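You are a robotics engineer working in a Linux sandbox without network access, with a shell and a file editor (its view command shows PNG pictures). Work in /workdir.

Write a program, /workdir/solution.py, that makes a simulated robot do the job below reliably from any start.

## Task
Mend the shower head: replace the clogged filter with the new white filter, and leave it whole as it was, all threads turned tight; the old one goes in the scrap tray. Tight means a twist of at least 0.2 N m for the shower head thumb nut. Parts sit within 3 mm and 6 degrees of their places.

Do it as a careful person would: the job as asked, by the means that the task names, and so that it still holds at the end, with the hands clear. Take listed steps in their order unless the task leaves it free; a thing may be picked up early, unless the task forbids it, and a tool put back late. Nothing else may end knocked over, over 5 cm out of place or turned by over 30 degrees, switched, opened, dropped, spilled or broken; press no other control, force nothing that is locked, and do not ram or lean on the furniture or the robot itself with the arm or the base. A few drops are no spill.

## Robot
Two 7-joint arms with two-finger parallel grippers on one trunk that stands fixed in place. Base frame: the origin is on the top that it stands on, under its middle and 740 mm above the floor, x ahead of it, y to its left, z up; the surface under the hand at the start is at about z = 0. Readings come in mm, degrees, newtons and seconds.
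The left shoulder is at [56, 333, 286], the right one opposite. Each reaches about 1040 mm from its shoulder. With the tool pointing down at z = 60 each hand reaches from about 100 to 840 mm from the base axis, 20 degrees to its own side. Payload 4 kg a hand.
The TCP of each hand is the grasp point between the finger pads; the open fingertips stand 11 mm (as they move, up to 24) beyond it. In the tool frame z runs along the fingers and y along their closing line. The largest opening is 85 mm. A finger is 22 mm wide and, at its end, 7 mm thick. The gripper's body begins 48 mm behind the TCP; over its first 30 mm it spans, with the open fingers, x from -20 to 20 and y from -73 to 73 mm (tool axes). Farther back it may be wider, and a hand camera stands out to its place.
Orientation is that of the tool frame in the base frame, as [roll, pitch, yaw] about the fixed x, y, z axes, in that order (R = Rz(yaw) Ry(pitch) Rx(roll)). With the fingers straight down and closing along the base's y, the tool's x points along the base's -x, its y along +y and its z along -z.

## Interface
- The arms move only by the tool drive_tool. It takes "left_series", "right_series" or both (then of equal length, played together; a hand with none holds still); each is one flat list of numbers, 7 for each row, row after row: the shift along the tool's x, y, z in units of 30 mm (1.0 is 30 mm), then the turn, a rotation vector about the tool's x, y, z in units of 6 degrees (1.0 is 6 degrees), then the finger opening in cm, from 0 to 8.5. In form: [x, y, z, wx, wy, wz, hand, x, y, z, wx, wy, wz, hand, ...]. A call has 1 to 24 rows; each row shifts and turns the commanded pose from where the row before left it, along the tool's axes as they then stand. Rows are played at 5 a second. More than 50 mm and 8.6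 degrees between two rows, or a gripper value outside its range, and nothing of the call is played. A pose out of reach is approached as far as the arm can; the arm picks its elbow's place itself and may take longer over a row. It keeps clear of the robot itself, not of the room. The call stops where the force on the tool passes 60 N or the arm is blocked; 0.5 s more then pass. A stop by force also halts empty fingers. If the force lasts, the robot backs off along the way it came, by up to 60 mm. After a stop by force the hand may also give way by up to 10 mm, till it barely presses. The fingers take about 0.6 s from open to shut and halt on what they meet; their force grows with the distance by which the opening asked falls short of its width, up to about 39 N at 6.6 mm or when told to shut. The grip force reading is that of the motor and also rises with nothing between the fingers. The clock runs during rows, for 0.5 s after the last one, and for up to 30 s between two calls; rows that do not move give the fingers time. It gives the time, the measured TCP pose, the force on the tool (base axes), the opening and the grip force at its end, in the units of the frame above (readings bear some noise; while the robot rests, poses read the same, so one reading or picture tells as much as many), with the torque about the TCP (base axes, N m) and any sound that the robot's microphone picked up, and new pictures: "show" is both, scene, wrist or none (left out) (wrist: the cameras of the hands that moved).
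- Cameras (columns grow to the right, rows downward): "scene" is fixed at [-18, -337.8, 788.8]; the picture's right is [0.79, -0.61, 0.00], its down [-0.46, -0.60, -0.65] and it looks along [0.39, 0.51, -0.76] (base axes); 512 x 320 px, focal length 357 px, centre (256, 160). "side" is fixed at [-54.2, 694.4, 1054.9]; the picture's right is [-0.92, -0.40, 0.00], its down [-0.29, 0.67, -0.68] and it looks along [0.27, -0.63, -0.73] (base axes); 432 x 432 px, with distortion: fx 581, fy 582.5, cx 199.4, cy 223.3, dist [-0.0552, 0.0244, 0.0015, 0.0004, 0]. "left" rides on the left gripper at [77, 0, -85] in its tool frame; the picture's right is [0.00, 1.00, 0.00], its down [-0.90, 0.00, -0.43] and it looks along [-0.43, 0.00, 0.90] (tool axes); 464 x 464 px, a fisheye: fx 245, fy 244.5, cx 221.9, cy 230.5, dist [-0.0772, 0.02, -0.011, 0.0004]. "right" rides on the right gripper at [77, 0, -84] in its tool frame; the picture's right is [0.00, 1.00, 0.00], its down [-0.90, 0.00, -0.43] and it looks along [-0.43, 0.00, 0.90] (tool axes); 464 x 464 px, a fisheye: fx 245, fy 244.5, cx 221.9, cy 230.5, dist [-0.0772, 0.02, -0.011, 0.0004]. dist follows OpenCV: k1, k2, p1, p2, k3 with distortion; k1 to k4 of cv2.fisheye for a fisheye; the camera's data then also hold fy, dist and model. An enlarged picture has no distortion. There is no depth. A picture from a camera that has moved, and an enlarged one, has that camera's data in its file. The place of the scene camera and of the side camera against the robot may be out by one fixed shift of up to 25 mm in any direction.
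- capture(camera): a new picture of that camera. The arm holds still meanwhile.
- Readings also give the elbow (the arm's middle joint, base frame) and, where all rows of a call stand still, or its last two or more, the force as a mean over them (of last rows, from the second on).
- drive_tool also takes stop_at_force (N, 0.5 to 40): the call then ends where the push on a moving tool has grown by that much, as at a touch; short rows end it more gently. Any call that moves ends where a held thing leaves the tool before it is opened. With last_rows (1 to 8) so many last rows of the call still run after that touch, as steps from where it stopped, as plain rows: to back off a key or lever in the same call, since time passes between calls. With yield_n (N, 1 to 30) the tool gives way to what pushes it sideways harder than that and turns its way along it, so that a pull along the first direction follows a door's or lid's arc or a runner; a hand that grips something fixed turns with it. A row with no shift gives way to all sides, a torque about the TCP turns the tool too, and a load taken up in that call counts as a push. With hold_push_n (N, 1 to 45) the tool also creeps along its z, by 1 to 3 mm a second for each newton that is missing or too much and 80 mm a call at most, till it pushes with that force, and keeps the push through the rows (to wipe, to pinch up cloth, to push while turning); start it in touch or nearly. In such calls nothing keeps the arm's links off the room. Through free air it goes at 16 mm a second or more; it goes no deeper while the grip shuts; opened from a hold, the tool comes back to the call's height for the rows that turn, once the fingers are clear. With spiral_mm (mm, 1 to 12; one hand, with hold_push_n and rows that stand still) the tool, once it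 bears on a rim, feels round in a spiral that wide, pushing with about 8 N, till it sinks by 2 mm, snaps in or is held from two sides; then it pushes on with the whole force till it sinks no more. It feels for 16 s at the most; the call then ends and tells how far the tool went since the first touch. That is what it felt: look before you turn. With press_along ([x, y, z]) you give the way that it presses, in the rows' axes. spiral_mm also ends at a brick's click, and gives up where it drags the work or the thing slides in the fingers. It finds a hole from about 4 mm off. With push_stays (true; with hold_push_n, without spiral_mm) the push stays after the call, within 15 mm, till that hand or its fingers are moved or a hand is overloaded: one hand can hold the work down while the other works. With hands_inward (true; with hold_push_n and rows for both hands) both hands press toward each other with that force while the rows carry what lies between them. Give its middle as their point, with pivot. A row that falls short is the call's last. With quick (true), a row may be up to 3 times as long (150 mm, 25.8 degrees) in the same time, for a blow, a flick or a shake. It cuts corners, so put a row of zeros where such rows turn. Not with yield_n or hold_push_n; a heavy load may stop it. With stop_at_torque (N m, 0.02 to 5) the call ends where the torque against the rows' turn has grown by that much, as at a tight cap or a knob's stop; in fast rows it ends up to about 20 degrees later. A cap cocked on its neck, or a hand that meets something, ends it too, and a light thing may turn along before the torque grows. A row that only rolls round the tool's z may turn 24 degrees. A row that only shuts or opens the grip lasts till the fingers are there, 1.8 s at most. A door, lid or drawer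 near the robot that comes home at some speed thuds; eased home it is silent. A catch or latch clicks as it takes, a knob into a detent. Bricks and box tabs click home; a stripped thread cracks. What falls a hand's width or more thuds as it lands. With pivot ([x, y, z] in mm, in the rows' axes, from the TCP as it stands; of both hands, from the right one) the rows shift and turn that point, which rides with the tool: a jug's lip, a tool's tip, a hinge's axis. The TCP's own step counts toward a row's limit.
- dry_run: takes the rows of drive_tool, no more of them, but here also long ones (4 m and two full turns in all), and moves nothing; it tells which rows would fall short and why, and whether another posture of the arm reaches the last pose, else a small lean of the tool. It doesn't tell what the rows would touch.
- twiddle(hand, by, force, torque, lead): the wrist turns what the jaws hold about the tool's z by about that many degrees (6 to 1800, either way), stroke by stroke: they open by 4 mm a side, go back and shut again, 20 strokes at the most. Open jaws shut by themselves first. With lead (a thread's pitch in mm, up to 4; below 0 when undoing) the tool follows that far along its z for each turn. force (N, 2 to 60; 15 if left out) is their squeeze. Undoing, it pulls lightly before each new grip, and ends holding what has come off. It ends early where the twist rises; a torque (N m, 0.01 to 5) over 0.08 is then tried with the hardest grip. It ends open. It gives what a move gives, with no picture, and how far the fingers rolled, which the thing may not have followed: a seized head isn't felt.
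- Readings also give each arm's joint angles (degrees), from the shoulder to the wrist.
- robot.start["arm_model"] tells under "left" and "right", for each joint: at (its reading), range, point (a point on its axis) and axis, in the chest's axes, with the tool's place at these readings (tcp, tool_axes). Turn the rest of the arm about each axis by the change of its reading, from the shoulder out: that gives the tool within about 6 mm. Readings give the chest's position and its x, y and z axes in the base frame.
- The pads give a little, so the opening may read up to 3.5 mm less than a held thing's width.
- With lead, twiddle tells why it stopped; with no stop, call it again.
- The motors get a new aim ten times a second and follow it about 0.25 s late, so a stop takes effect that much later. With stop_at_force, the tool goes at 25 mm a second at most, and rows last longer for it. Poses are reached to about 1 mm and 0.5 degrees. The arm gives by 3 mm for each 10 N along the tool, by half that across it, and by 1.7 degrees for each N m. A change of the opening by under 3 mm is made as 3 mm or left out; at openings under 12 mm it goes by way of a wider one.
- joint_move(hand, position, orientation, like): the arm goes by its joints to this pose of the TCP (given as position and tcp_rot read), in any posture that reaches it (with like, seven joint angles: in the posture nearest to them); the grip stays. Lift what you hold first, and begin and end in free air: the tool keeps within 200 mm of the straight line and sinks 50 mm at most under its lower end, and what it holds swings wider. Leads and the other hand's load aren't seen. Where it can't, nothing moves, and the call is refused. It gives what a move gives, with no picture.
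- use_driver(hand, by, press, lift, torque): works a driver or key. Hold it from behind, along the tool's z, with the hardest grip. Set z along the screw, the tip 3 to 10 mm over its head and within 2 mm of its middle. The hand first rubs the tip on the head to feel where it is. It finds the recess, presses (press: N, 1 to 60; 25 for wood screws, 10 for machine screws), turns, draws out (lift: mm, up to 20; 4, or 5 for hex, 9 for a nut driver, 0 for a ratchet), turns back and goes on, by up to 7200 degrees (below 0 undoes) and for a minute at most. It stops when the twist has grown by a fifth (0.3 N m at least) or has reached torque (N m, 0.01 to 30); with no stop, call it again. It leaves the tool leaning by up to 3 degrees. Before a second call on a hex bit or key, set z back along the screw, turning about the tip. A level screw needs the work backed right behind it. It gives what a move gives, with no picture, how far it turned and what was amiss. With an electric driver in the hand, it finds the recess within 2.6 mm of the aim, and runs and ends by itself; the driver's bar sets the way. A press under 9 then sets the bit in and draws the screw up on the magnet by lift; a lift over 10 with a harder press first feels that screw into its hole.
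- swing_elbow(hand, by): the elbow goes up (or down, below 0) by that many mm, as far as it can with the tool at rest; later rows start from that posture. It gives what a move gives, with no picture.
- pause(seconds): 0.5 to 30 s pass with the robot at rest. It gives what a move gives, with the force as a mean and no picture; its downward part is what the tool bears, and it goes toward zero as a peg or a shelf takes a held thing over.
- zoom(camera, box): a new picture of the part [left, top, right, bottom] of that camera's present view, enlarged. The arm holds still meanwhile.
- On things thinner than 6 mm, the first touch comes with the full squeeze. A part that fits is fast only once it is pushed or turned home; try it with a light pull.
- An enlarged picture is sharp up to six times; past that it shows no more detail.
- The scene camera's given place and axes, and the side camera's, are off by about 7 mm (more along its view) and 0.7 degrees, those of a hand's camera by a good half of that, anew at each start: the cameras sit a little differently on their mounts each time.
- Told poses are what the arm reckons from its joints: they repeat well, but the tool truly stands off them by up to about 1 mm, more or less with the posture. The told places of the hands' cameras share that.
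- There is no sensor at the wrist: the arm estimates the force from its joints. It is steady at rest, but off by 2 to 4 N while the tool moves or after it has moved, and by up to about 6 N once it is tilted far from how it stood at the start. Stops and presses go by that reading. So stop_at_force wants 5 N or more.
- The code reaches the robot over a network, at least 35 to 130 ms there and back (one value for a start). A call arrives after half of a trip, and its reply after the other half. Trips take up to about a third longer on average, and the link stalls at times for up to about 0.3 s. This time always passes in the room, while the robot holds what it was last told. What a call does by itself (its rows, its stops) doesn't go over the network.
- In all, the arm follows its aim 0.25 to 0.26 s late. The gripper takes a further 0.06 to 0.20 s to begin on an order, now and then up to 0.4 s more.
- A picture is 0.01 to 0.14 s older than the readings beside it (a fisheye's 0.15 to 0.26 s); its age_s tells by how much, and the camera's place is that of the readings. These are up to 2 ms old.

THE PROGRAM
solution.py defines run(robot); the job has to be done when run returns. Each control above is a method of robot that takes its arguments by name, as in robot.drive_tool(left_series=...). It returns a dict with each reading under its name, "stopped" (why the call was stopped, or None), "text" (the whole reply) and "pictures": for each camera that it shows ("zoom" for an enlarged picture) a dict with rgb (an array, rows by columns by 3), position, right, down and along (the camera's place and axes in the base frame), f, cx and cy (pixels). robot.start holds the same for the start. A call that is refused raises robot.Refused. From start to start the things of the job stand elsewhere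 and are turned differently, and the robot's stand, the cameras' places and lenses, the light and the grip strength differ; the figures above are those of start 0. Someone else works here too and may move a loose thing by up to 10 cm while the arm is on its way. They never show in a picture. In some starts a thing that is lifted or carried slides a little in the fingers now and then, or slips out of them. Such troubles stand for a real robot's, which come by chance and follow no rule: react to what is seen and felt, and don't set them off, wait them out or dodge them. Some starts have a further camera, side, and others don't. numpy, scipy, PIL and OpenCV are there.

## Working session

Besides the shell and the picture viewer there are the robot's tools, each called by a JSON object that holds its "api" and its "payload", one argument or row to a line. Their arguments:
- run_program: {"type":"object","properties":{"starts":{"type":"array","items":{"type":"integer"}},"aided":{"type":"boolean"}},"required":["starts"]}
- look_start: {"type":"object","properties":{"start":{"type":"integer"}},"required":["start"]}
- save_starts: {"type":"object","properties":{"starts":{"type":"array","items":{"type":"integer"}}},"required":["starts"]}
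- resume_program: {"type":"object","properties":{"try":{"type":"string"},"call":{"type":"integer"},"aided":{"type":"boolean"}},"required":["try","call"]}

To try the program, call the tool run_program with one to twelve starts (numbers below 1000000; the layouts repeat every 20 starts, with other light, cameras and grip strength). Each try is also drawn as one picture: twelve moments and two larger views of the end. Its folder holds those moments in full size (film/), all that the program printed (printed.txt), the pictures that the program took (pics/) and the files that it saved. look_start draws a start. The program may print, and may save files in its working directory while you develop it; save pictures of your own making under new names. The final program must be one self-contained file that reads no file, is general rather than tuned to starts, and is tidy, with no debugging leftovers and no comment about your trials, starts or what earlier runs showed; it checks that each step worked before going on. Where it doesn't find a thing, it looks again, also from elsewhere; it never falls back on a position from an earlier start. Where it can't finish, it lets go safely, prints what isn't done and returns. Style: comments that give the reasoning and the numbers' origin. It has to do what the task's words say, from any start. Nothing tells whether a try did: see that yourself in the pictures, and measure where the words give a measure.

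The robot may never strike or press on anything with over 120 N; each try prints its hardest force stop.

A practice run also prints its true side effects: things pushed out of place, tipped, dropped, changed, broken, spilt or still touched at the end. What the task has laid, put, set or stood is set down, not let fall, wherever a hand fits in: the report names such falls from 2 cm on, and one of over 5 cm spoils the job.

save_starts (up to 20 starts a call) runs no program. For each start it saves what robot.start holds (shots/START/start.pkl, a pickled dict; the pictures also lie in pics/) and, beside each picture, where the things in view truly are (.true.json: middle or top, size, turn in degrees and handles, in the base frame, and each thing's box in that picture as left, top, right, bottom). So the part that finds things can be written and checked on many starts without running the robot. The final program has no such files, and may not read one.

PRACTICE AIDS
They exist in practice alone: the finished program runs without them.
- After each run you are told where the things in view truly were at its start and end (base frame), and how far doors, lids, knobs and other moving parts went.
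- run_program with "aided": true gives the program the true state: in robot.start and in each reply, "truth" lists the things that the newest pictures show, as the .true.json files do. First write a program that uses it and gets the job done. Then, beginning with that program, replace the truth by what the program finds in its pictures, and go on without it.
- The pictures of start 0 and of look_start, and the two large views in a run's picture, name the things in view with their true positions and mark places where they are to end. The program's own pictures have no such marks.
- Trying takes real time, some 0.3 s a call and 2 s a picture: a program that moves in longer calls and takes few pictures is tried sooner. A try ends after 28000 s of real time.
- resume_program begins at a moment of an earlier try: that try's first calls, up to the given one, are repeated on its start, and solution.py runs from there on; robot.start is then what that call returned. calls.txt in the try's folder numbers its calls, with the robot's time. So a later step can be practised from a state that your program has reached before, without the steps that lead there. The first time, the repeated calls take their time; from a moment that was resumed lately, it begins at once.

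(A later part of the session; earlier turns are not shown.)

View /workdir/pics/m_scene.png

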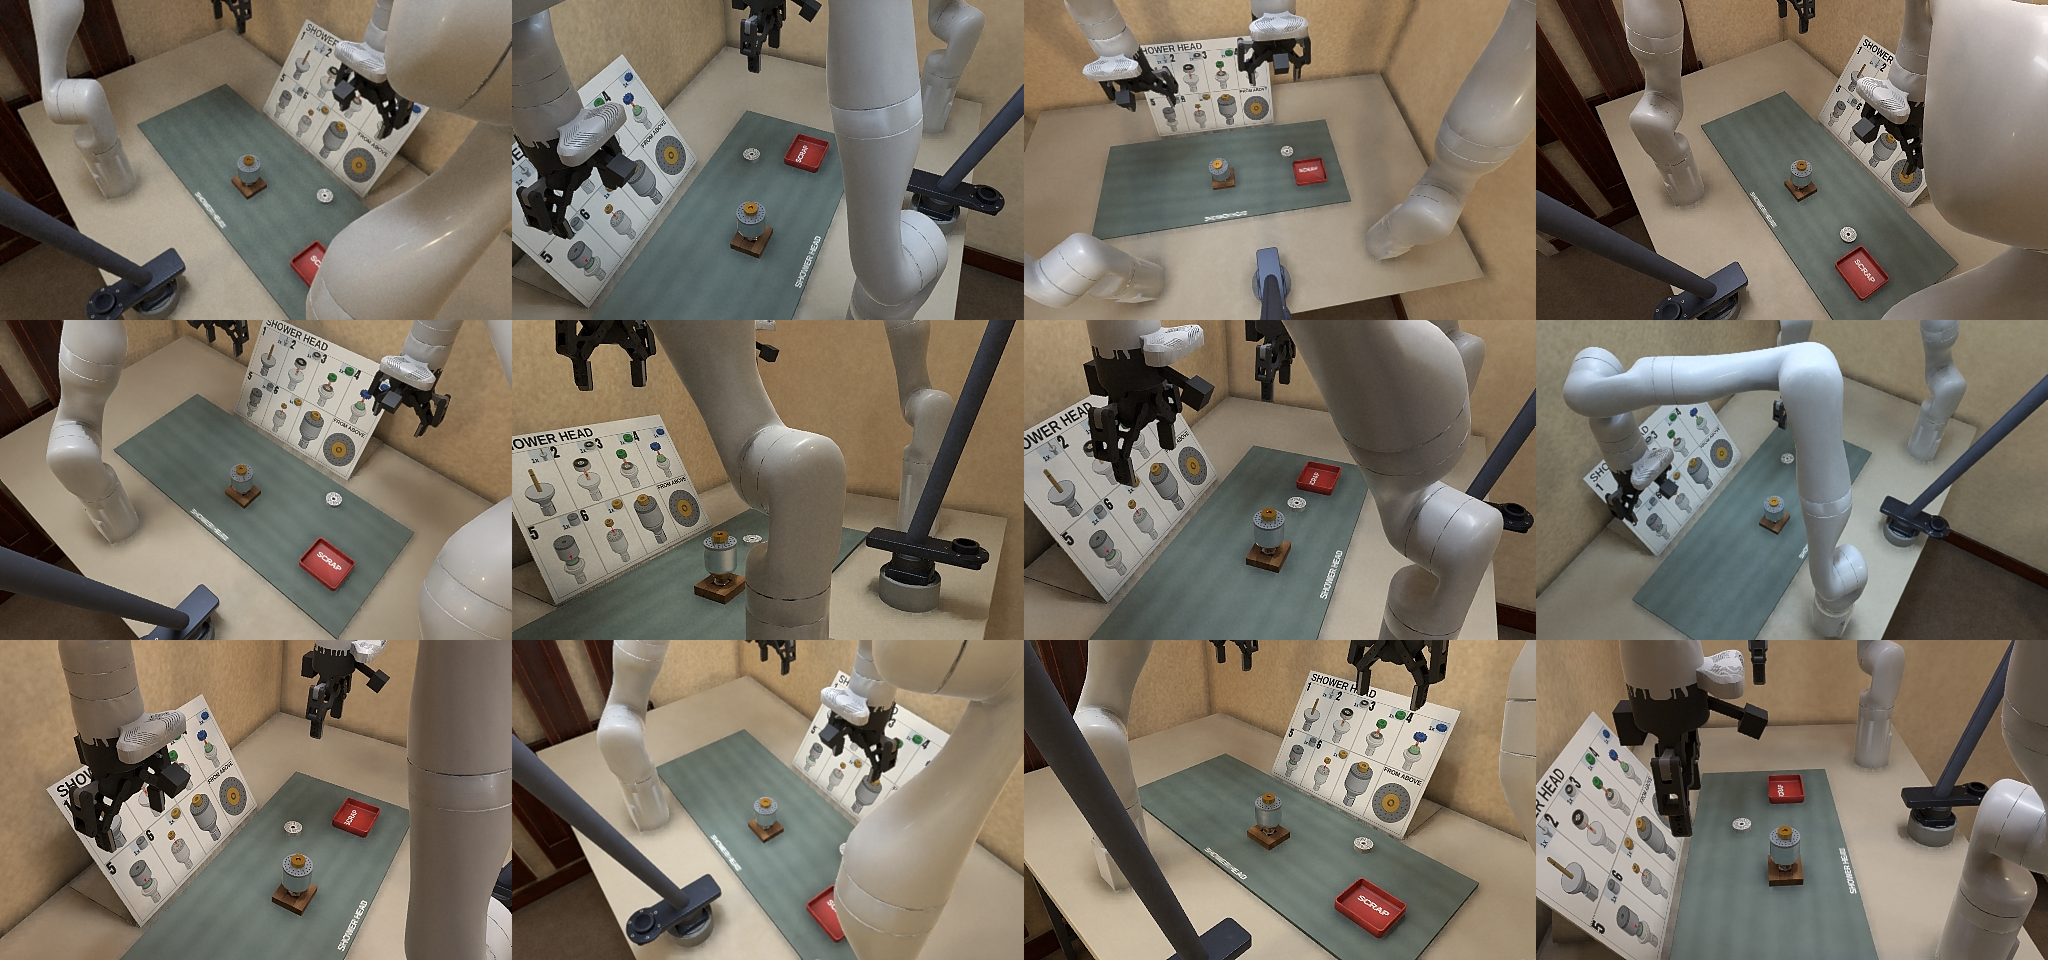

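View /workdir/pics/m_right.png

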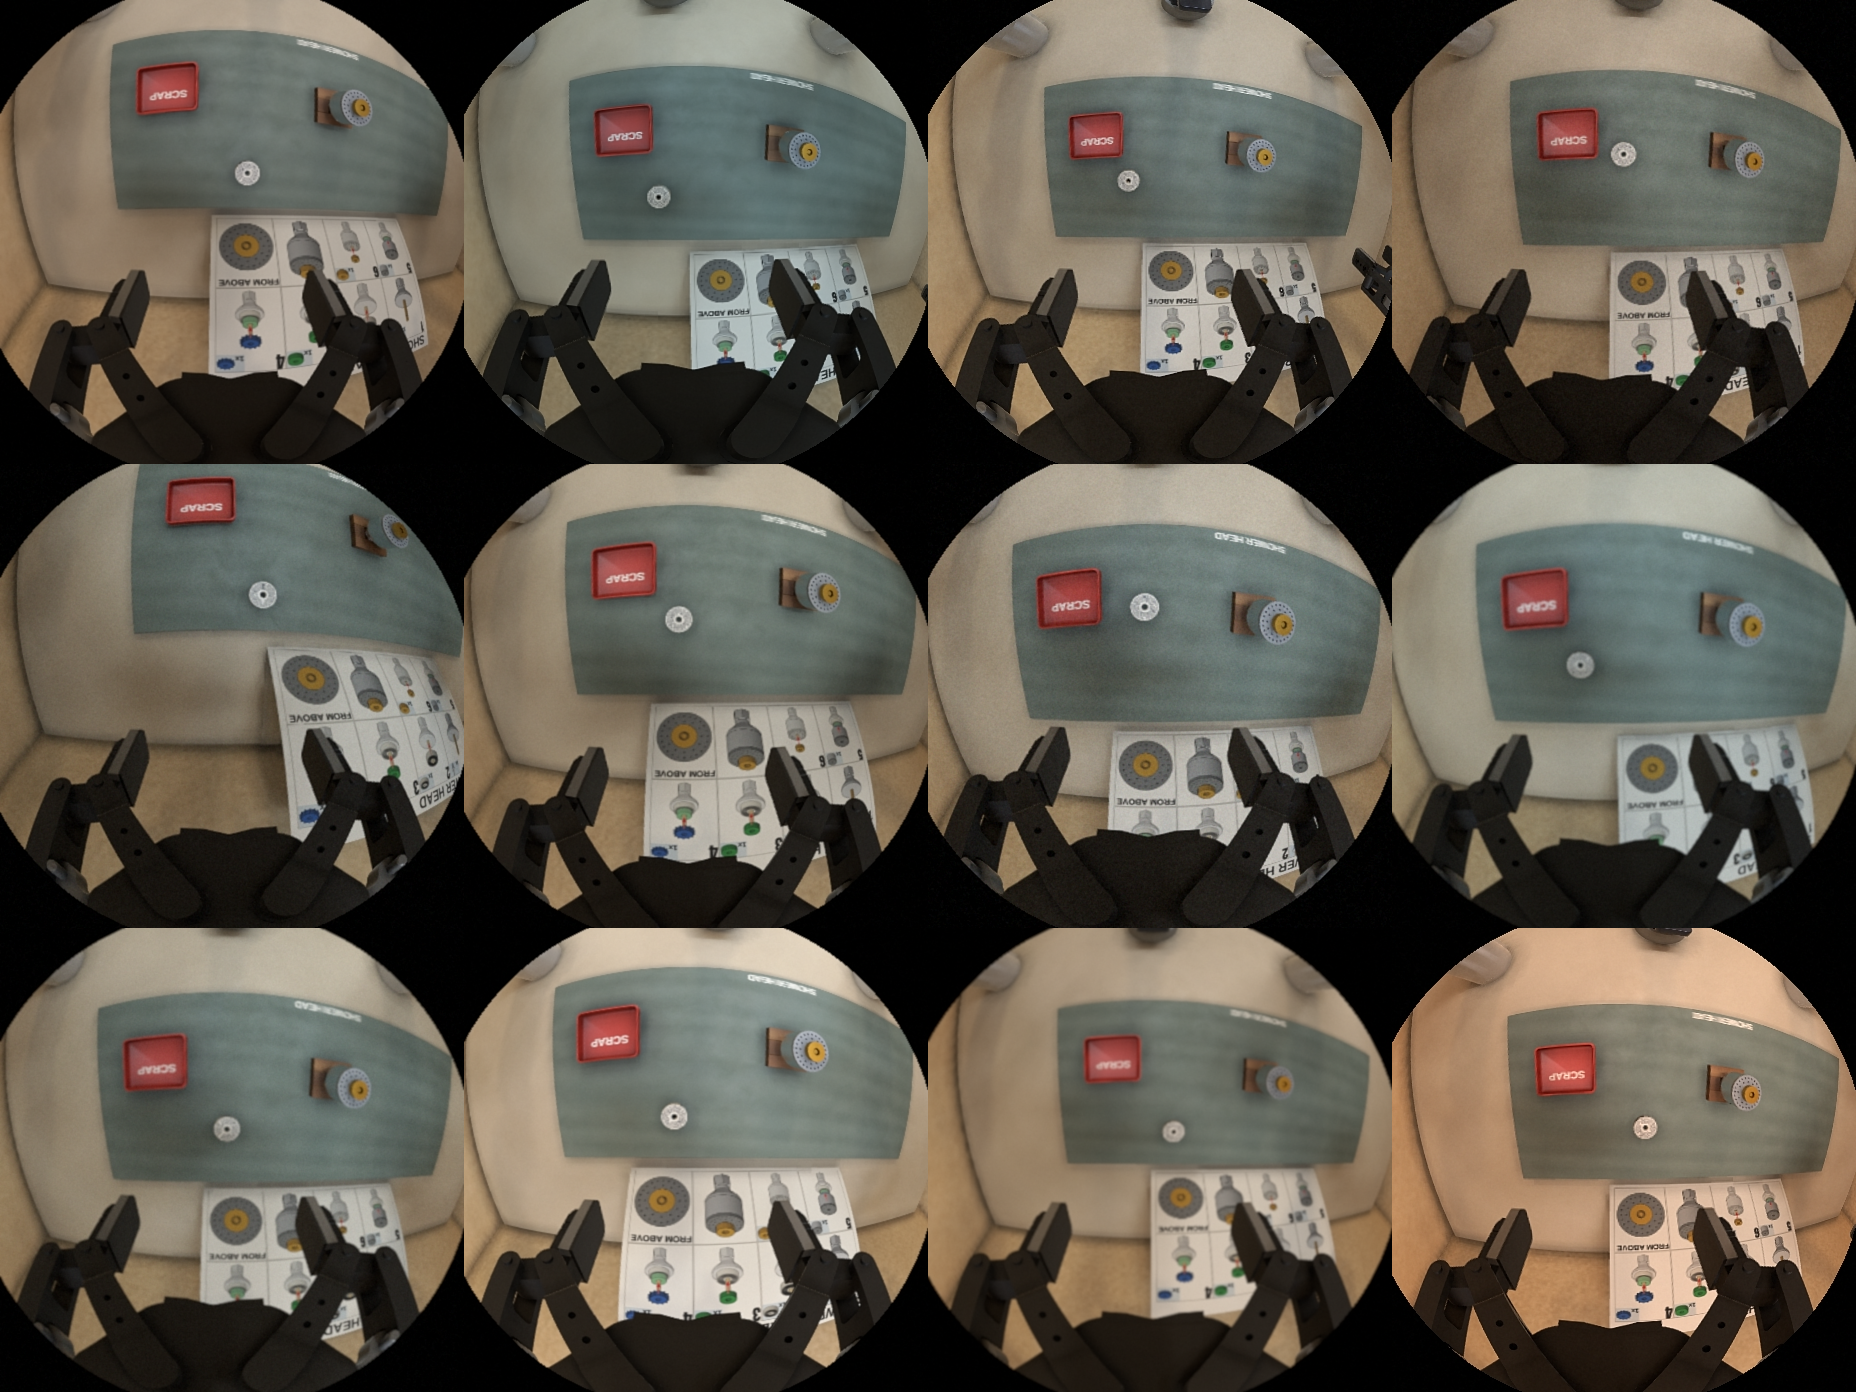

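```bash
cd /workdir; cat > lib0.py <<'EOF'
import numpy as np, cv2
from scipy.spatial.transform import Rotation as Rot
from PIL import Image

def rotm(rpy): return Rot.from_euler('xyz', rpy, degrees=True).as_matrix()
def down(yaw=0.0): return Rot.from_euler('z', yaw, degrees=True).as_matrix() @ np.diag([-1.,1.,-1.])

class Arm:
    def __init__(s, robot, side):
        s.r=robot; s.side=side; s.last=robot.start
        s.p=np.array(robot.start[side+'_position'],float); s.R=rotm(robot.start[side+'_tcp_rot'])
        s.w=min(85.,robot.start[side+'_width'])
    def sync(s, rep):
        s.last=rep
        s.p=np.array(rep[s.side+'_position'],float); s.R=rotm(rep[s.side+'_tcp_rot'])
    def rows(s, p, R=None, w=None, step=40., turn=8., n=None):
        R=s.R if R is None else R; w=s.w if w is None else w
        p=np.array(p,float)
        rv=Rot.from_matrix(s.R.T@R).as_rotvec(degrees=True)
        n=n or max(1,int(np.ceil(max(np.linalg.norm(p-s.p)/step,np.linalg.norm(rv)/turn))))
        out=[];Rc=s.R;dR=Rot.from_rotvec(rv/n,degrees=True).as_matrix()
        for i in range(n):
            out.append(list(Rc.T@(p-s.p)/n/30)+list(rv/n/6)+[w/10]); Rc=Rc@dR
        s.p=p;s.R=R;s.w=w
        return out
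    def play(s, rows, **kw):
        for i in range(0,len(rows),24):
            rep=s.r.drive_tool(**{s.side+'_series':[float(x) for r in rows[i:i+24] for x in r]},**kw)
            s.last=rep
            if rep['stopped']:
                s.sync(rep);break
        return rep
    def go(s,p,R=None,w=None,step=40.,turn=8.,n=None,**kw):
        return s.play(s.rows(p,R,w,step,turn,n),**kw)
    def grip(s,w,**kw):
        return s.go(s.p,w=w,**kw)
    def show(s,tag=''):
        r=s.last;k=s.side
        print(tag,'t',r['clock'],'cmd',np.round(s.p,1),'pos',r[k+'_position'],r[k+'_tcp_rot'],'F',r[k+'_contact_force'],'M',r[k+'_moment'],'w',r[k+'_width'],'g',r[k+'_grip_force'],'stop',r['stopped'])

def project(pic,P):
    d=np.atleast_2d(P)-pic['position']
    x,y,z=d@pic['right'],d@pic['down'],d@pic['along']
    if pic.get('model')=='fisheye':
        r=np.hypot(x,y)+1e-12;t=np.arctan2(r,z);k=pic['dist']
        td=t*(1+k[0]*t**2+k[1]*t**4+k[2]*t**6+k[3]*t**8)
        a,b=x/r*td,y/r*td
    else: a,b=x/z,y/z
    return np.stack([pic['cx']+pic['f']*a,pic['cy']+pic.get('fy',pic['f'])*b],-1)

def zoom_at(robot,cam,pic,P,half):
    u,v=project(pic,P)[0]
    h,w=pic['rgb'].shape[:2]
    b=[int(max(0,u-half)),int(max(0,v-half)),int(min(w,u+half)),int(min(h,v+half))]
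    return robot.zoom(camera=cam,box=b)
EOF
cat > t1.py <<'EOF'
def run(robot):
    T={t['name']:t for t in robot.start['truth']}
    print(robot.start['truth'])
    r=robot.zoom(camera='scene',box=[230,0,430,160]); print(r['text']); print({k:(v if k!='rgb' else v.shape) for k,v in r['pictures']['zoom'].items()})
    robot.zoom(camera='scene',box=[240,10,340,85])
    robot.zoom(camera='scene',box=[310,30,410,110])
    robot.zoom(camera='scene',box=[230,60,330,135])
    A=Arm(robot,'right')
    c=np.array(T['shower head thumb nut']['centre'])
    rep=A.go(c+[0,0,100],down(0),show='both');A.show(); print(rep['text'])
    r=zoom_at(robot,'right',rep['pictures']['right'],c-[0,0,30],70); print({k:(v if k!='rgb' else v.shape) for k,v in r['pictures']['zoom'].items()})
    rep=A.go(c+[-90,0,10],down(0),show='both');A.show()
    zoom_at(robot,'right',rep['pictures']['right'],c-[0,0,40],90)
    zoom_at(robot,'scene',rep['pictures']['scene'],c-[0,0,40],36)
    rep=A.go(c+[-90,0,100],down(0));A.show()
    f=np.array(T['white filter']['centre'])
    rep=A.go(f+[0,0,200],down(0));A.show()
    rep=A.go(f+[0,0,60],down(0),show='both');A.show()
    zoom_at(robot,'right',rep['pictures']['right'],f,50)
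    zoom_at(robot,'scene',rep['pictures']['scene'],f,26)
EOF
cat lib0.py t1.py > solution.py
```

```text
(no output)
```

{"api": "run_program", "payload": {
  "starts": [4],
  "aided": true
}}

```text
start 4: the program ran to its end; ended at 13 s after 14 calls; force stops 0; side effects: none; picture: runs/002_start4/film.png
truly, at the start (base frame, mm): white filter middle [468.0, -30.0, 15.0], turned 45.0 degrees; spray face middle [330.0, 160.0, 81.0], turned -90.0 degrees; shower head thumb nut middle [330.0, 160.0, 108.0], turned -90.0 degrees; scrap tray top [310.0, -120.0, 13.0], turned -90.0 degrees; shower head leaflet middle [644.0, 193.0, 133.0], turned -89.0 degrees; scrap tray middle [310.0, -120.0, 20.0], turned -90.0 degrees; shower head body middle [330.0, 160.0, 61.0], turned -90.0 degrees; shower head parts board middle [360.0, 160.0, 13.0], turned -90.0 degrees
truly, at the end (base frame, mm): white filter middle [468.0, -30.0, 15.0], turned 45.0 degrees; spray face middle [330.0, 160.0, 81.0], turned -90.0 degrees; shower head thumb nut middle [330.0, 160.0, 108.0], turned -90.0 degrees; scrap tray top [310.0, -120.0, 13.0], turned -90.0 degrees; scrap tray middle [310.0, -120.0, 20.0], turned -90.0 degrees; shower head parts board middle [360.0, 160.0, 13.0], turned -90.0 degrees; shower head body middle [330.0, 160.0, 61.0], turned -90.0 degrees; shower head leaflet middle [644.0, 193.0, 133.0], turned -89.0 degrees
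ze': [420.0, 193.0, 265.0], 'yaw': -89.0, 'tilt': 0, 'foot_top_z': [0.0, 265.0]}, {'name': 'scrap tray', 'centre': [310.0, -120.0, 20.0], 'size': [100.0, 85.0, 22.0], 'yaw': -90.0, 'tilt': 0, 'foot_top_z': [9.0, 31.0]}, {'name': 'shower head body', 'centre': [330.0, 160.0, 61.0], 'size': [56.0, 56.0, 103.0], 'yaw': -90.0, 'tilt': 0, 'foot_top_z': [9.0, 112.0]}, {'name': 'shower head parts board', 'centre': [360.0, 160.0, 13.0], 'size': [780.0, 330.0, 26.0], 'yaw': -90.0, 'tilt': 0, 'foot_top_z': [0.0, 26.0]}]
2.00 times; it has an f, cx and cy of its own
{'position': array([ -50. , -249.2,  822.4]), 'right': array([ 0.6643, -0.7474,  0.    ]), 'down': array([-0.5977, -0.5313, -0.6004]), 'along': array([ 0.4487,  0.3988, -0.7997]), 'f': 744.3, 'cx': 108.0, 'cy': 320.0, 'age_s': 0.069, 'rgb': (320, 512, 3)}
 t 3.5 cmd [330. 160. 208.] pos [330.6, 159.4, 208.7] [-180.0, 0.0, 179.9] F [0.2, 0.5, 0.3] M [-0.02, -0.12, 0.1] w 85.2 g 0.1 stop None
clock: 3.5
left_position: [497.4, 365.8, 281.3]
left_tcp_rot: [-180.0, 0.1, 179.9]
left_contact_force: [0.2, -0.3, -0.1]
left_moment: [0.03, 0.02, 0.0]
left_width: 85.2
left_grip_force: 0.0
left_joint angles: [36.2, 27.6, 63.5, 89.5, -25.1, 78.5, -150.2]
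left_elbow: [226.9, 219.2, 655.8]
right_position: [330.6, 159.4, 208.7]
right_tcp_rot: [-180.0, 0.0, 179.9]
right_contact_force: [0.2, 0.5, 0.3]
right_moment: [-0.02, -0.12, 0.1]
right_width: 85.2
right_grip_force: 0.1
right_joint angles: [46.5, 41.5, -28.7, 69.1, 19.3, 74.0, 105.6]
right_elbow: [255.1, -134.2, 603.1]
right joints allow a turn about the tool's z of: [320.0, -90.0]
chest position: [-0.1, -0.2, 285.5]
chest axes: [[1.0, 0.0, 0.0], [0.0, 1.0, 0.0], [0.0, 0.0, 1.0]]
{'position': array([253.1, 159.1, 293.6]), 'right': array([ 0.0021,  1.    , -0.0012]), 'down': array([ 0.902 , -0.0014,  0.4318]), 'along': array([ 0.4318, -0.002 , -0.902 ]), 'f': 732.3, 'cx': 227.9, 'cy': 320.5, 'age_s': 0.2, 'rgb': (464, 464, 3)}
 t 5.2 cmd [240. 160. 118.] pos [240.2, 159.1, 118.0] [-179.9, 0.1, -180.0] F [0.6, 0.1, 0.2] M [0.08, 0.01, 0.0] w 85.2 g 0.1 stop None
 t 7.3 cmd [240. 160. 208.] pos [240.4, 160.3, 207.4] [-180.0, 0.0, -180.0] F [1.5, -0.7, 0.4] M [0.12, 0.04, 0.1] w 85.2 g 0.1 stop None
 t 10.3 cmd [468. -30. 215.] pos [467.8, -29.5, 215.8] [-180.0, 0.0, -180.0] F [0.3, -0.3, 0.2] M [-0.06, 0.02, -0.04] w 85.2 g 0.1 stop None
 t 12.4 cmd [468. -30.  75.] pos [468.4, -30.7, 75.4] [-180.0, 0.0, 179.9] F [0.2, 0.2, 0.7] M [0.03, -0.01, 0.25] w 85.2 g 0.1 stop None
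```

```bash
cd /workdir; ls -R runs/002_start4; cat runs/002_start4/calls.txt; cd runs/002_start4/pics; python3 -c "
from PIL import Image
import glob
fs=sorted(glob.glob('*zoom*.png'));print(fs)
im=Image.new('RGB',(2048,1280))
for i,f in enumerate(fs[:4]):
    a=Image.open(f);im.paste(a.resize((1024,640),Image.LANCZOS),((i%2)*1024,(i//2)*640))
im.save('/workdir/pics/a.png')
im=Image.new('RGB',(1900,1280))
for i,f in enumerate(fs[4:]):
    a=Image.open(f);im.paste(a.resize((int(a.width*1.3),int(a.height*1.3)),Image.LANCZOS),((i%3)*620,(i//3)*640))
im.save('/workdir/pics/b.png')
"
```

```text
runs/002_start4:
calls.txt
film
film.png
pics
printed.txt
solution.py

runs/002_start4/film:
00_0s.png
01_0s.png
02_4s.png
03_4s.png
04_5s.png
05_5s.png
06_10s.png
07_10s.png
08_12s.png
09_12s.png
10_13s.png
11_13s.png

runs/002_start4/pics:
000_left.json
000_left.png
000_right.json
000_right.png
000_scene.json
000_scene.png
000_side.json
000_side.png
001_zoom.json
001_zoom.png
002_zoom.json
002_zoom.png
003_zoom.json
003_zoom.png
004_zoom.json
004_zoom.png
005_right.json
005_right.png
005_scene.json
005_scene.png
006_zoom.json
006_zoom.png
007_right.json
007_right.png
007_scene.json
007_scene.png
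008_zoom.json
008_zoom.png
009_zoom.json
009_zoom.png
013_right.json
013_right.png
013_scene.json
013_scene.png
014_zoom.json
014_zoom.png
015_zoom.json
015_zoom.png
1 0.1 s zoom
2 0.2 s zoom
3 0.3 s zoom
4 0.3 s zoom
5 3.5 s drive_tool
6 3.6 s zoom
7 5.2 s drive_tool
8 5.2 s zoom
9 5.3 s zoom
10 7.3 s drive_tool
11 10.3 s drive_tool
12 12.4 s drive_tool
13 12.5 s zoom
14 12.6 s zoom
['001_zoom.png', '002_zoom.png', '003_zoom.png', '004_zoom.png', '006_zoom.png', '008_zoom.png', '009_zoom.png', '014_zoom.png', '015_zoom.png']
```

View /workdir/pics/a.png

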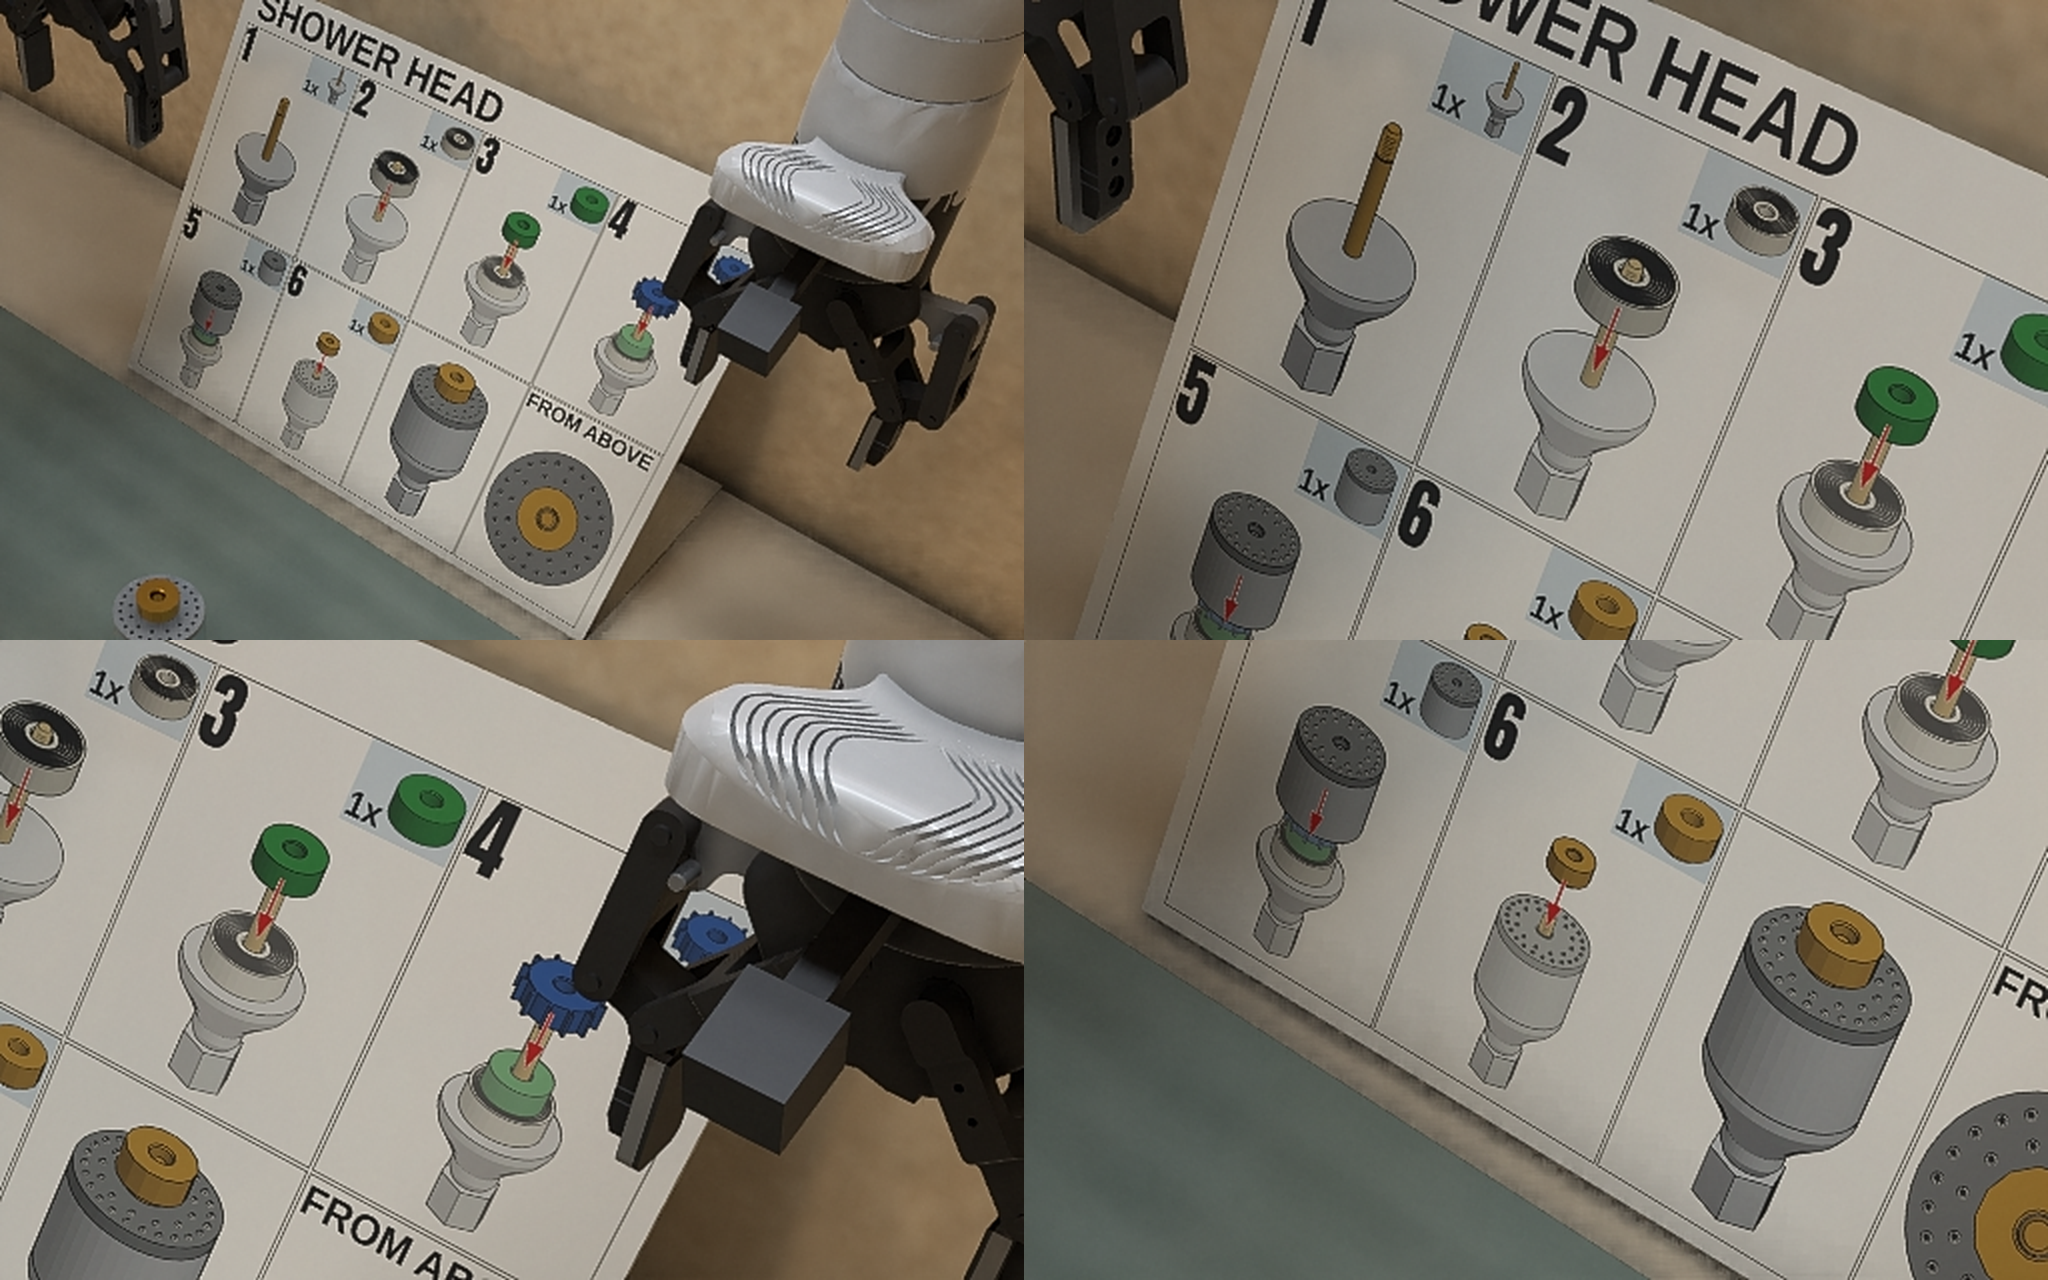

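View /workdir/pics/b.png

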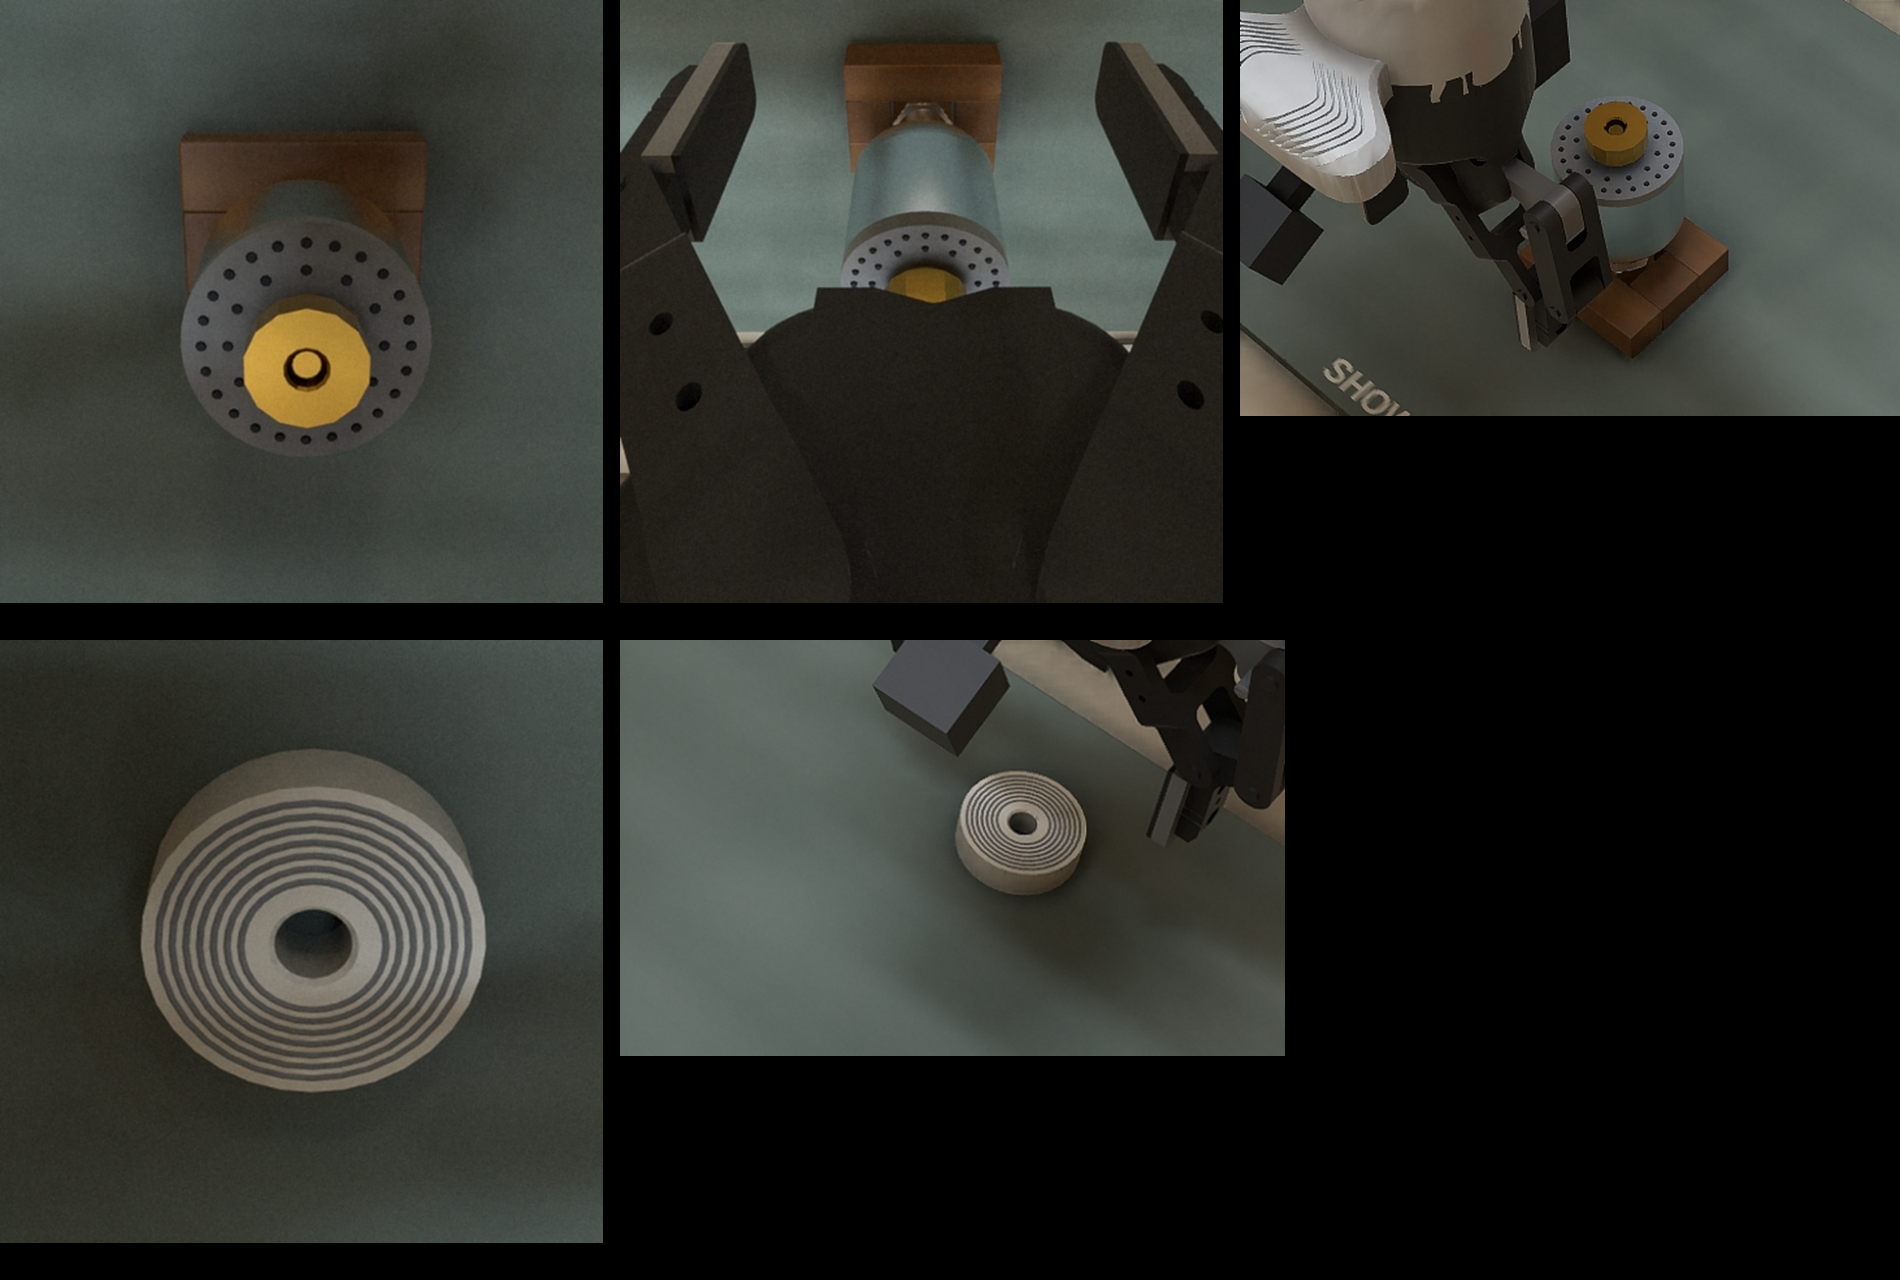

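```bash
cd /workdir; cat > t2.py <<'EOF'
def truth(rep):
    for t in rep.get('truth',[]):
        if 'centre' in t and not any(k in t['name'] for k in('leaflet','board','tray')): print('    ',t['name'],t['centre'],t['size'],t['yaw'],t['tilt'],t['foot_top_z'])
def extra(rep):
    print('   ', [l for l in rep['text'].split('\n') if not l.startswith(('left_','right_','chest','clock'))])
def run(robot):
    T={t['name']:t for t in robot.start['truth']}
    A=Arm(robot,'right'); L=Arm(robot,'left')
    c=np.array(T['shower head thumb nut']['centre'])
    L.go([380,520,330]);L.show('L')
    A.go([c[0],c[1],220],down(0),w=45);A.show()
    rep=A.go([c[0],c[1],127.5],step=15,show='both');A.show();truth(rep)
    zoom_at(robot,'right',rep['pictures']['right'],c,60)
    for i in range(4):
        rep=robot.twiddle(hand='right',by=-360,force=30,lead=-1.5,torque=0.8)
        A.sync(rep);A.w=rep['right_width'];A.show('tw');extra(rep); print([k for k in rep.keys()])
        rep=robot.capture(camera='right');truth(rep)
        zoom_at(robot,'right',rep['pictures']['right'],c,60)
EOF
cat lib0.py t2.py > solution.py
```

```text
(no output)
```

{"api": "run_program", "payload": {
  "starts": [4],
  "aided": true
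}}

```text
start 4: the program ran to its end; ended at 172 s after 16 calls; force stops 0; side effects: none; picture: runs/003_start4/film.png
truly, at the start (base frame, mm): white filter middle [468.0, -30.0, 15.0], turned 45.0 degrees; spray face middle [330.0, 160.0, 81.0], turned -90.0 degrees; shower head thumb nut middle [330.0, 160.0, 108.0], turned -90.0 degrees; scrap tray top [310.0, -120.0, 13.0], turned -90.0 degrees; shower head leaflet middle [644.0, 193.0, 133.0], turned -89.0 degrees; scrap tray middle [310.0, -120.0, 20.0], turned -90.0 degrees; shower head body middle [330.0, 160.0, 61.0], turned -90.0 degrees; shower head parts board middle [360.0, 160.0, 13.0], turned -90.0 degrees
truly, at the end (base frame, mm): white filter middle [468.0, -30.0, 15.0], turned 45.0 degrees; spray face middle [331.0, 160.0, 81.0], turned -106.0 degrees; shower head thumb nut middle [330.0, 160.0, 111.0], turned 109.0 degrees; scrap tray top [310.0, -120.0, 13.0], turned -90.0 degrees; shower head body middle [330.0, 160.0, 61.0], turned -89.0 degrees; shower head parts board middle [360.0, 160.0, 13.0], turned -90.0 degrees; scrap tray middle [310.0, -120.0, 20.0], turned -90.0 degrees; shower head leaflet middle [644.0, 193.0, 133.0], turned -89.0 degrees
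'left_elbow', 'right_position', 'right_tcp_rot', 'right_contact_force', 'right_mean force', 'right_moment', 'right_width', 'right_grip_force', 'right_joint angles', 'right_elbow', 'chest position', 'chest axes', 'fingers rolled', 'strokes', 'truth', 'pictures']
     white filter [468.0, -30.0, 15.0] [40.0, 38.0, 12.0] 45.0 0 [9.0, 21.0]
     spray face [330.0, 160.0, 81.0] [56.0, 55.0, 40.0] -104.0 0 [61.0, 101.0]
     shower head thumb nut [330.0, 160.0, 109.0] [27.0, 27.0, 14.0] 121.0 0 [102.0, 116.0]
     shower head body [330.0, 160.0, 61.0] [56.0, 56.0, 103.0] -87.0 0 [9.0, 112.0]
tw t 133.5 cmd [330.2 158.5 132.6] pos [330.2, 158.5, 132.6] [178.8, 0.3, 176.6] F [1.7, 0.8, 1.0] M [-0.03, 0.14, 0.13] w 40.0 g 0.1 stop None
    ['fingers rolled: -360.0', 'strokes: 3']
['stopped', 'text', 'clock', 'left_position', 'left_tcp_rot', 'left_contact_force', 'left_mean force', 'left_moment', 'left_width', 'left_grip_force', 'left_joint angles', 'left_elbow', 'right_position', 'right_tcp_rot', 'right_contact_force', 'right_mean force', 'right_moment', 'right_width', 'right_grip_force', 'right_joint angles', 'right_elbow', 'chest position', 'chest axes', 'fingers rolled', 'strokes', 'truth', 'pictures']
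     white filter [468.0, -30.0, 15.0] [40.0, 38.0, 12.0] 45.0 0 [9.0, 21.0]
     spray face [330.0, 160.0, 81.0] [56.0, 55.0, 40.0] -104.0 0 [61.0, 101.0]
     shower head thumb nut [330.0, 159.0, 110.0] [27.0, 27.0, 14.0] 120.0 0 [103.0, 117.0]
     shower head body [330.0, 159.0, 61.0] [56.0, 56.0, 103.0] -87.0 0 [9.0, 112.0]
tw t 171.4 cmd [329.6 156.9 134.1] pos [329.6, 156.9, 134.1] [178.3, 0.1, 176.7] F [0.5, 0.2, 0.9] M [0.06, 0.15, 0.13] w 40.0 g 0.1 stop None
    ['fingers rolled: -360.0', 'strokes: 3']
['stopped', 'text', 'clock', 'left_position', 'left_tcp_rot', 'left_contact_force', 'left_mean force', 'left_moment', 'left_width', 'left_grip_force', 'left_joint angles', 'left_elbow', 'right_position', 'right_tcp_rot', 'right_contact_force', 'right_mean force', 'right_moment', 'right_width', 'right_grip_force', 'right_joint angles', 'right_elbow', 'chest position', 'chest axes', 'fingers rolled', 'strokes', 'truth', 'pictures']
     white filter [468.0, -30.0, 15.0] [40.0, 38.0, 12.0] 45.0 0 [9.0, 21.0]
     spray face [331.0, 160.0, 81.0] [56.0, 55.0, 40.0] -106.0 0 [61.0, 101.0]
     shower head thumb nut [330.0, 160.0, 111.0] [27.0, 27.0, 14.0] 109.0 0 [104.0, 118.0]
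     shower head body [330.0, 160.0, 61.0] [56.0, 56.0, 103.0] -89.0 0 [9.0, 112.0]
```

```bash
cd /workdir; grep -v "^\['stopped" runs/003_start4/printed.txt; cat > mont.py <<'EOF'
import sys,glob
from PIL import Image,ImageDraw
def mont(fs,out,cols=4,cell=464):
    rows=(len(fs)+cols-1)//cols
    im=Image.new('RGB',(cols*cell,rows*cell))
    for i,f in enumerate(fs):
        a=Image.open(f).convert('RGB');s=cell/max(a.size);a=a.resize((int(a.width*s),int(a.height*s)),Image.LANCZOS)
        ImageDraw.Draw(a).text((3,3),f.split('/')[-1],fill=(255,255,0))
        im.paste(a,((i%cols)*cell,(i//cols)*cell))
    im.save(out)
if __name__=='__main__':
    mont(sys.argv[4:],sys.argv[1],int(sys.argv[2]),int(sys.argv[3]))
EOF
python3 mont.py pics/a.png 3 464 runs/003_start4/pics/*zoom.png
```

```text
L t 1.8 cmd [380. 520. 330.] pos [380.0, 520.5, 329.7] [-179.9, 0.2, 180.0] F [2.1, -2.0, -0.1] M [0.3, 0.06, 0.05] w 85.2 g 0.1 stop None
 t 4.9 cmd [330. 160. 220.] pos [330.8, 159.1, 220.5] [-180.0, 0.0, 179.9] F [-0.2, -0.4, -0.3] M [0.06, -0.16, -0.02] w 45.3 g 0.1 stop None
 t 6.9 cmd [330.  160.  127.5] pos [330.9, 159.5, 127.3] [-180.0, 0.0, -180.0] F [1.0, -1.1, 1.2] M [0.12, 0.02, 0.16] w 45.3 g 0.0 stop None
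     white filter [468.0, -30.0, 15.0] [40.0, 38.0, 12.0] 45.0 0 [9.0, 21.0]
     spray face [330.0, 160.0, 81.0] [56.0, 55.0, 40.0] -90.0 0 [61.0, 101.0]
     shower head thumb nut [330.0, 160.0, 108.0] [27.0, 27.0, 14.0] -90.0 0 [101.0, 115.0]
     shower head body [330.0, 160.0, 61.0] [56.0, 56.0, 103.0] -90.0 0 [9.0, 112.0]
tw t 51.9 cmd [330.8 159.1 128.7] pos [330.8, 159.1, 128.7] [179.9, 0.3, 177.5] F [0.7, 0.4, 0.3] M [-0.21, 0.14, 0.17] w 40.0 g 0.2 stop None
    ['fingers rolled: -360.0', 'strokes: 3']
     white filter [468.0, -30.0, 15.0] [40.0, 38.0, 12.0] 45.0 0 [9.0, 21.0]
     spray face [330.0, 159.0, 81.0] [56.0, 55.0, 40.0] -87.0 0 [61.0, 101.0]
     shower head thumb nut [330.0, 159.0, 108.0] [27.0, 27.0, 14.0] -115.0 0 [101.0, 115.0]
     shower head body [330.0, 159.0, 61.0] [56.0, 56.0, 103.0] -87.0 0 [9.0, 112.0]
tw t 95.6 cmd [330.7 158.5 130.4] pos [330.7, 158.5, 130.4] [179.4, 0.5, 176.4] F [0.7, -0.1, 0.6] M [-0.08, 0.04, -0.02] w 38.4 g 0.2 stop None
    ['fingers rolled: -360.0', 'strokes: 3']
     white filter [468.0, -30.0, 15.0] [40.0, 38.0, 12.0] 45.0 0 [9.0, 21.0]
     spray face [330.0, 160.0, 81.0] [56.0, 55.0, 40.0] -104.0 0 [61.0, 101.0]
     shower head thumb nut [330.0, 160.0, 109.0] [27.0, 27.0, 14.0] 121.0 0 [102.0, 116.0]
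     shower head body [330.0, 160.0, 61.0] [56.0, 56.0, 103.0] -87.0 0 [9.0, 112.0]
tw t 133.5 cmd [330.2 158.5 132.6] pos [330.2, 158.5, 132.6] [178.8, 0.3, 176.6] F [1.7, 0.8, 1.0] M [-0.03, 0.14, 0.13] w 40.0 g 0.1 stop None
    ['fingers rolled: -360.0', 'strokes: 3']
     white filter [468.0, -30.0, 15.0] [40.0, 38.0, 12.0] 45.0 0 [9.0, 21.0]
     spray face [330.0, 160.0, 81.0] [56.0, 55.0, 40.0] -104.0 0 [61.0, 101.0]
     shower head thumb nut [330.0, 159.0, 110.0] [27.0, 27.0, 14.0] 120.0 0 [103.0, 117.0]
     shower head body [330.0, 159.0, 61.0] [56.0, 56.0, 103.0] -87.0 0 [9.0, 112.0]
tw t 171.4 cmd [329.6 156.9 134.1] pos [329.6, 156.9, 134.1] [178.3, 0.1, 176.7] F [0.5, 0.2, 0.9] M [0.06, 0.15, 0.13] w 40.0 g 0.1 stop None
    ['fingers rolled: -360.0', 'strokes: 3']
     white filter [468.0, -30.0, 15.0] [40.0, 38.0, 12.0] 45.0 0 [9.0, 21.0]
     spray face [331.0, 160.0, 81.0] [56.0, 55.0, 40.0] -106.0 0 [61.0, 101.0]
     shower head thumb nut [330.0, 160.0, 111.0] [27.0, 27.0, 14.0] 109.0 0 [104.0, 118.0]
     shower head body [330.0, 160.0, 61.0] [56.0, 56.0, 103.0] -89.0 0 [9.0, 112.0]
```

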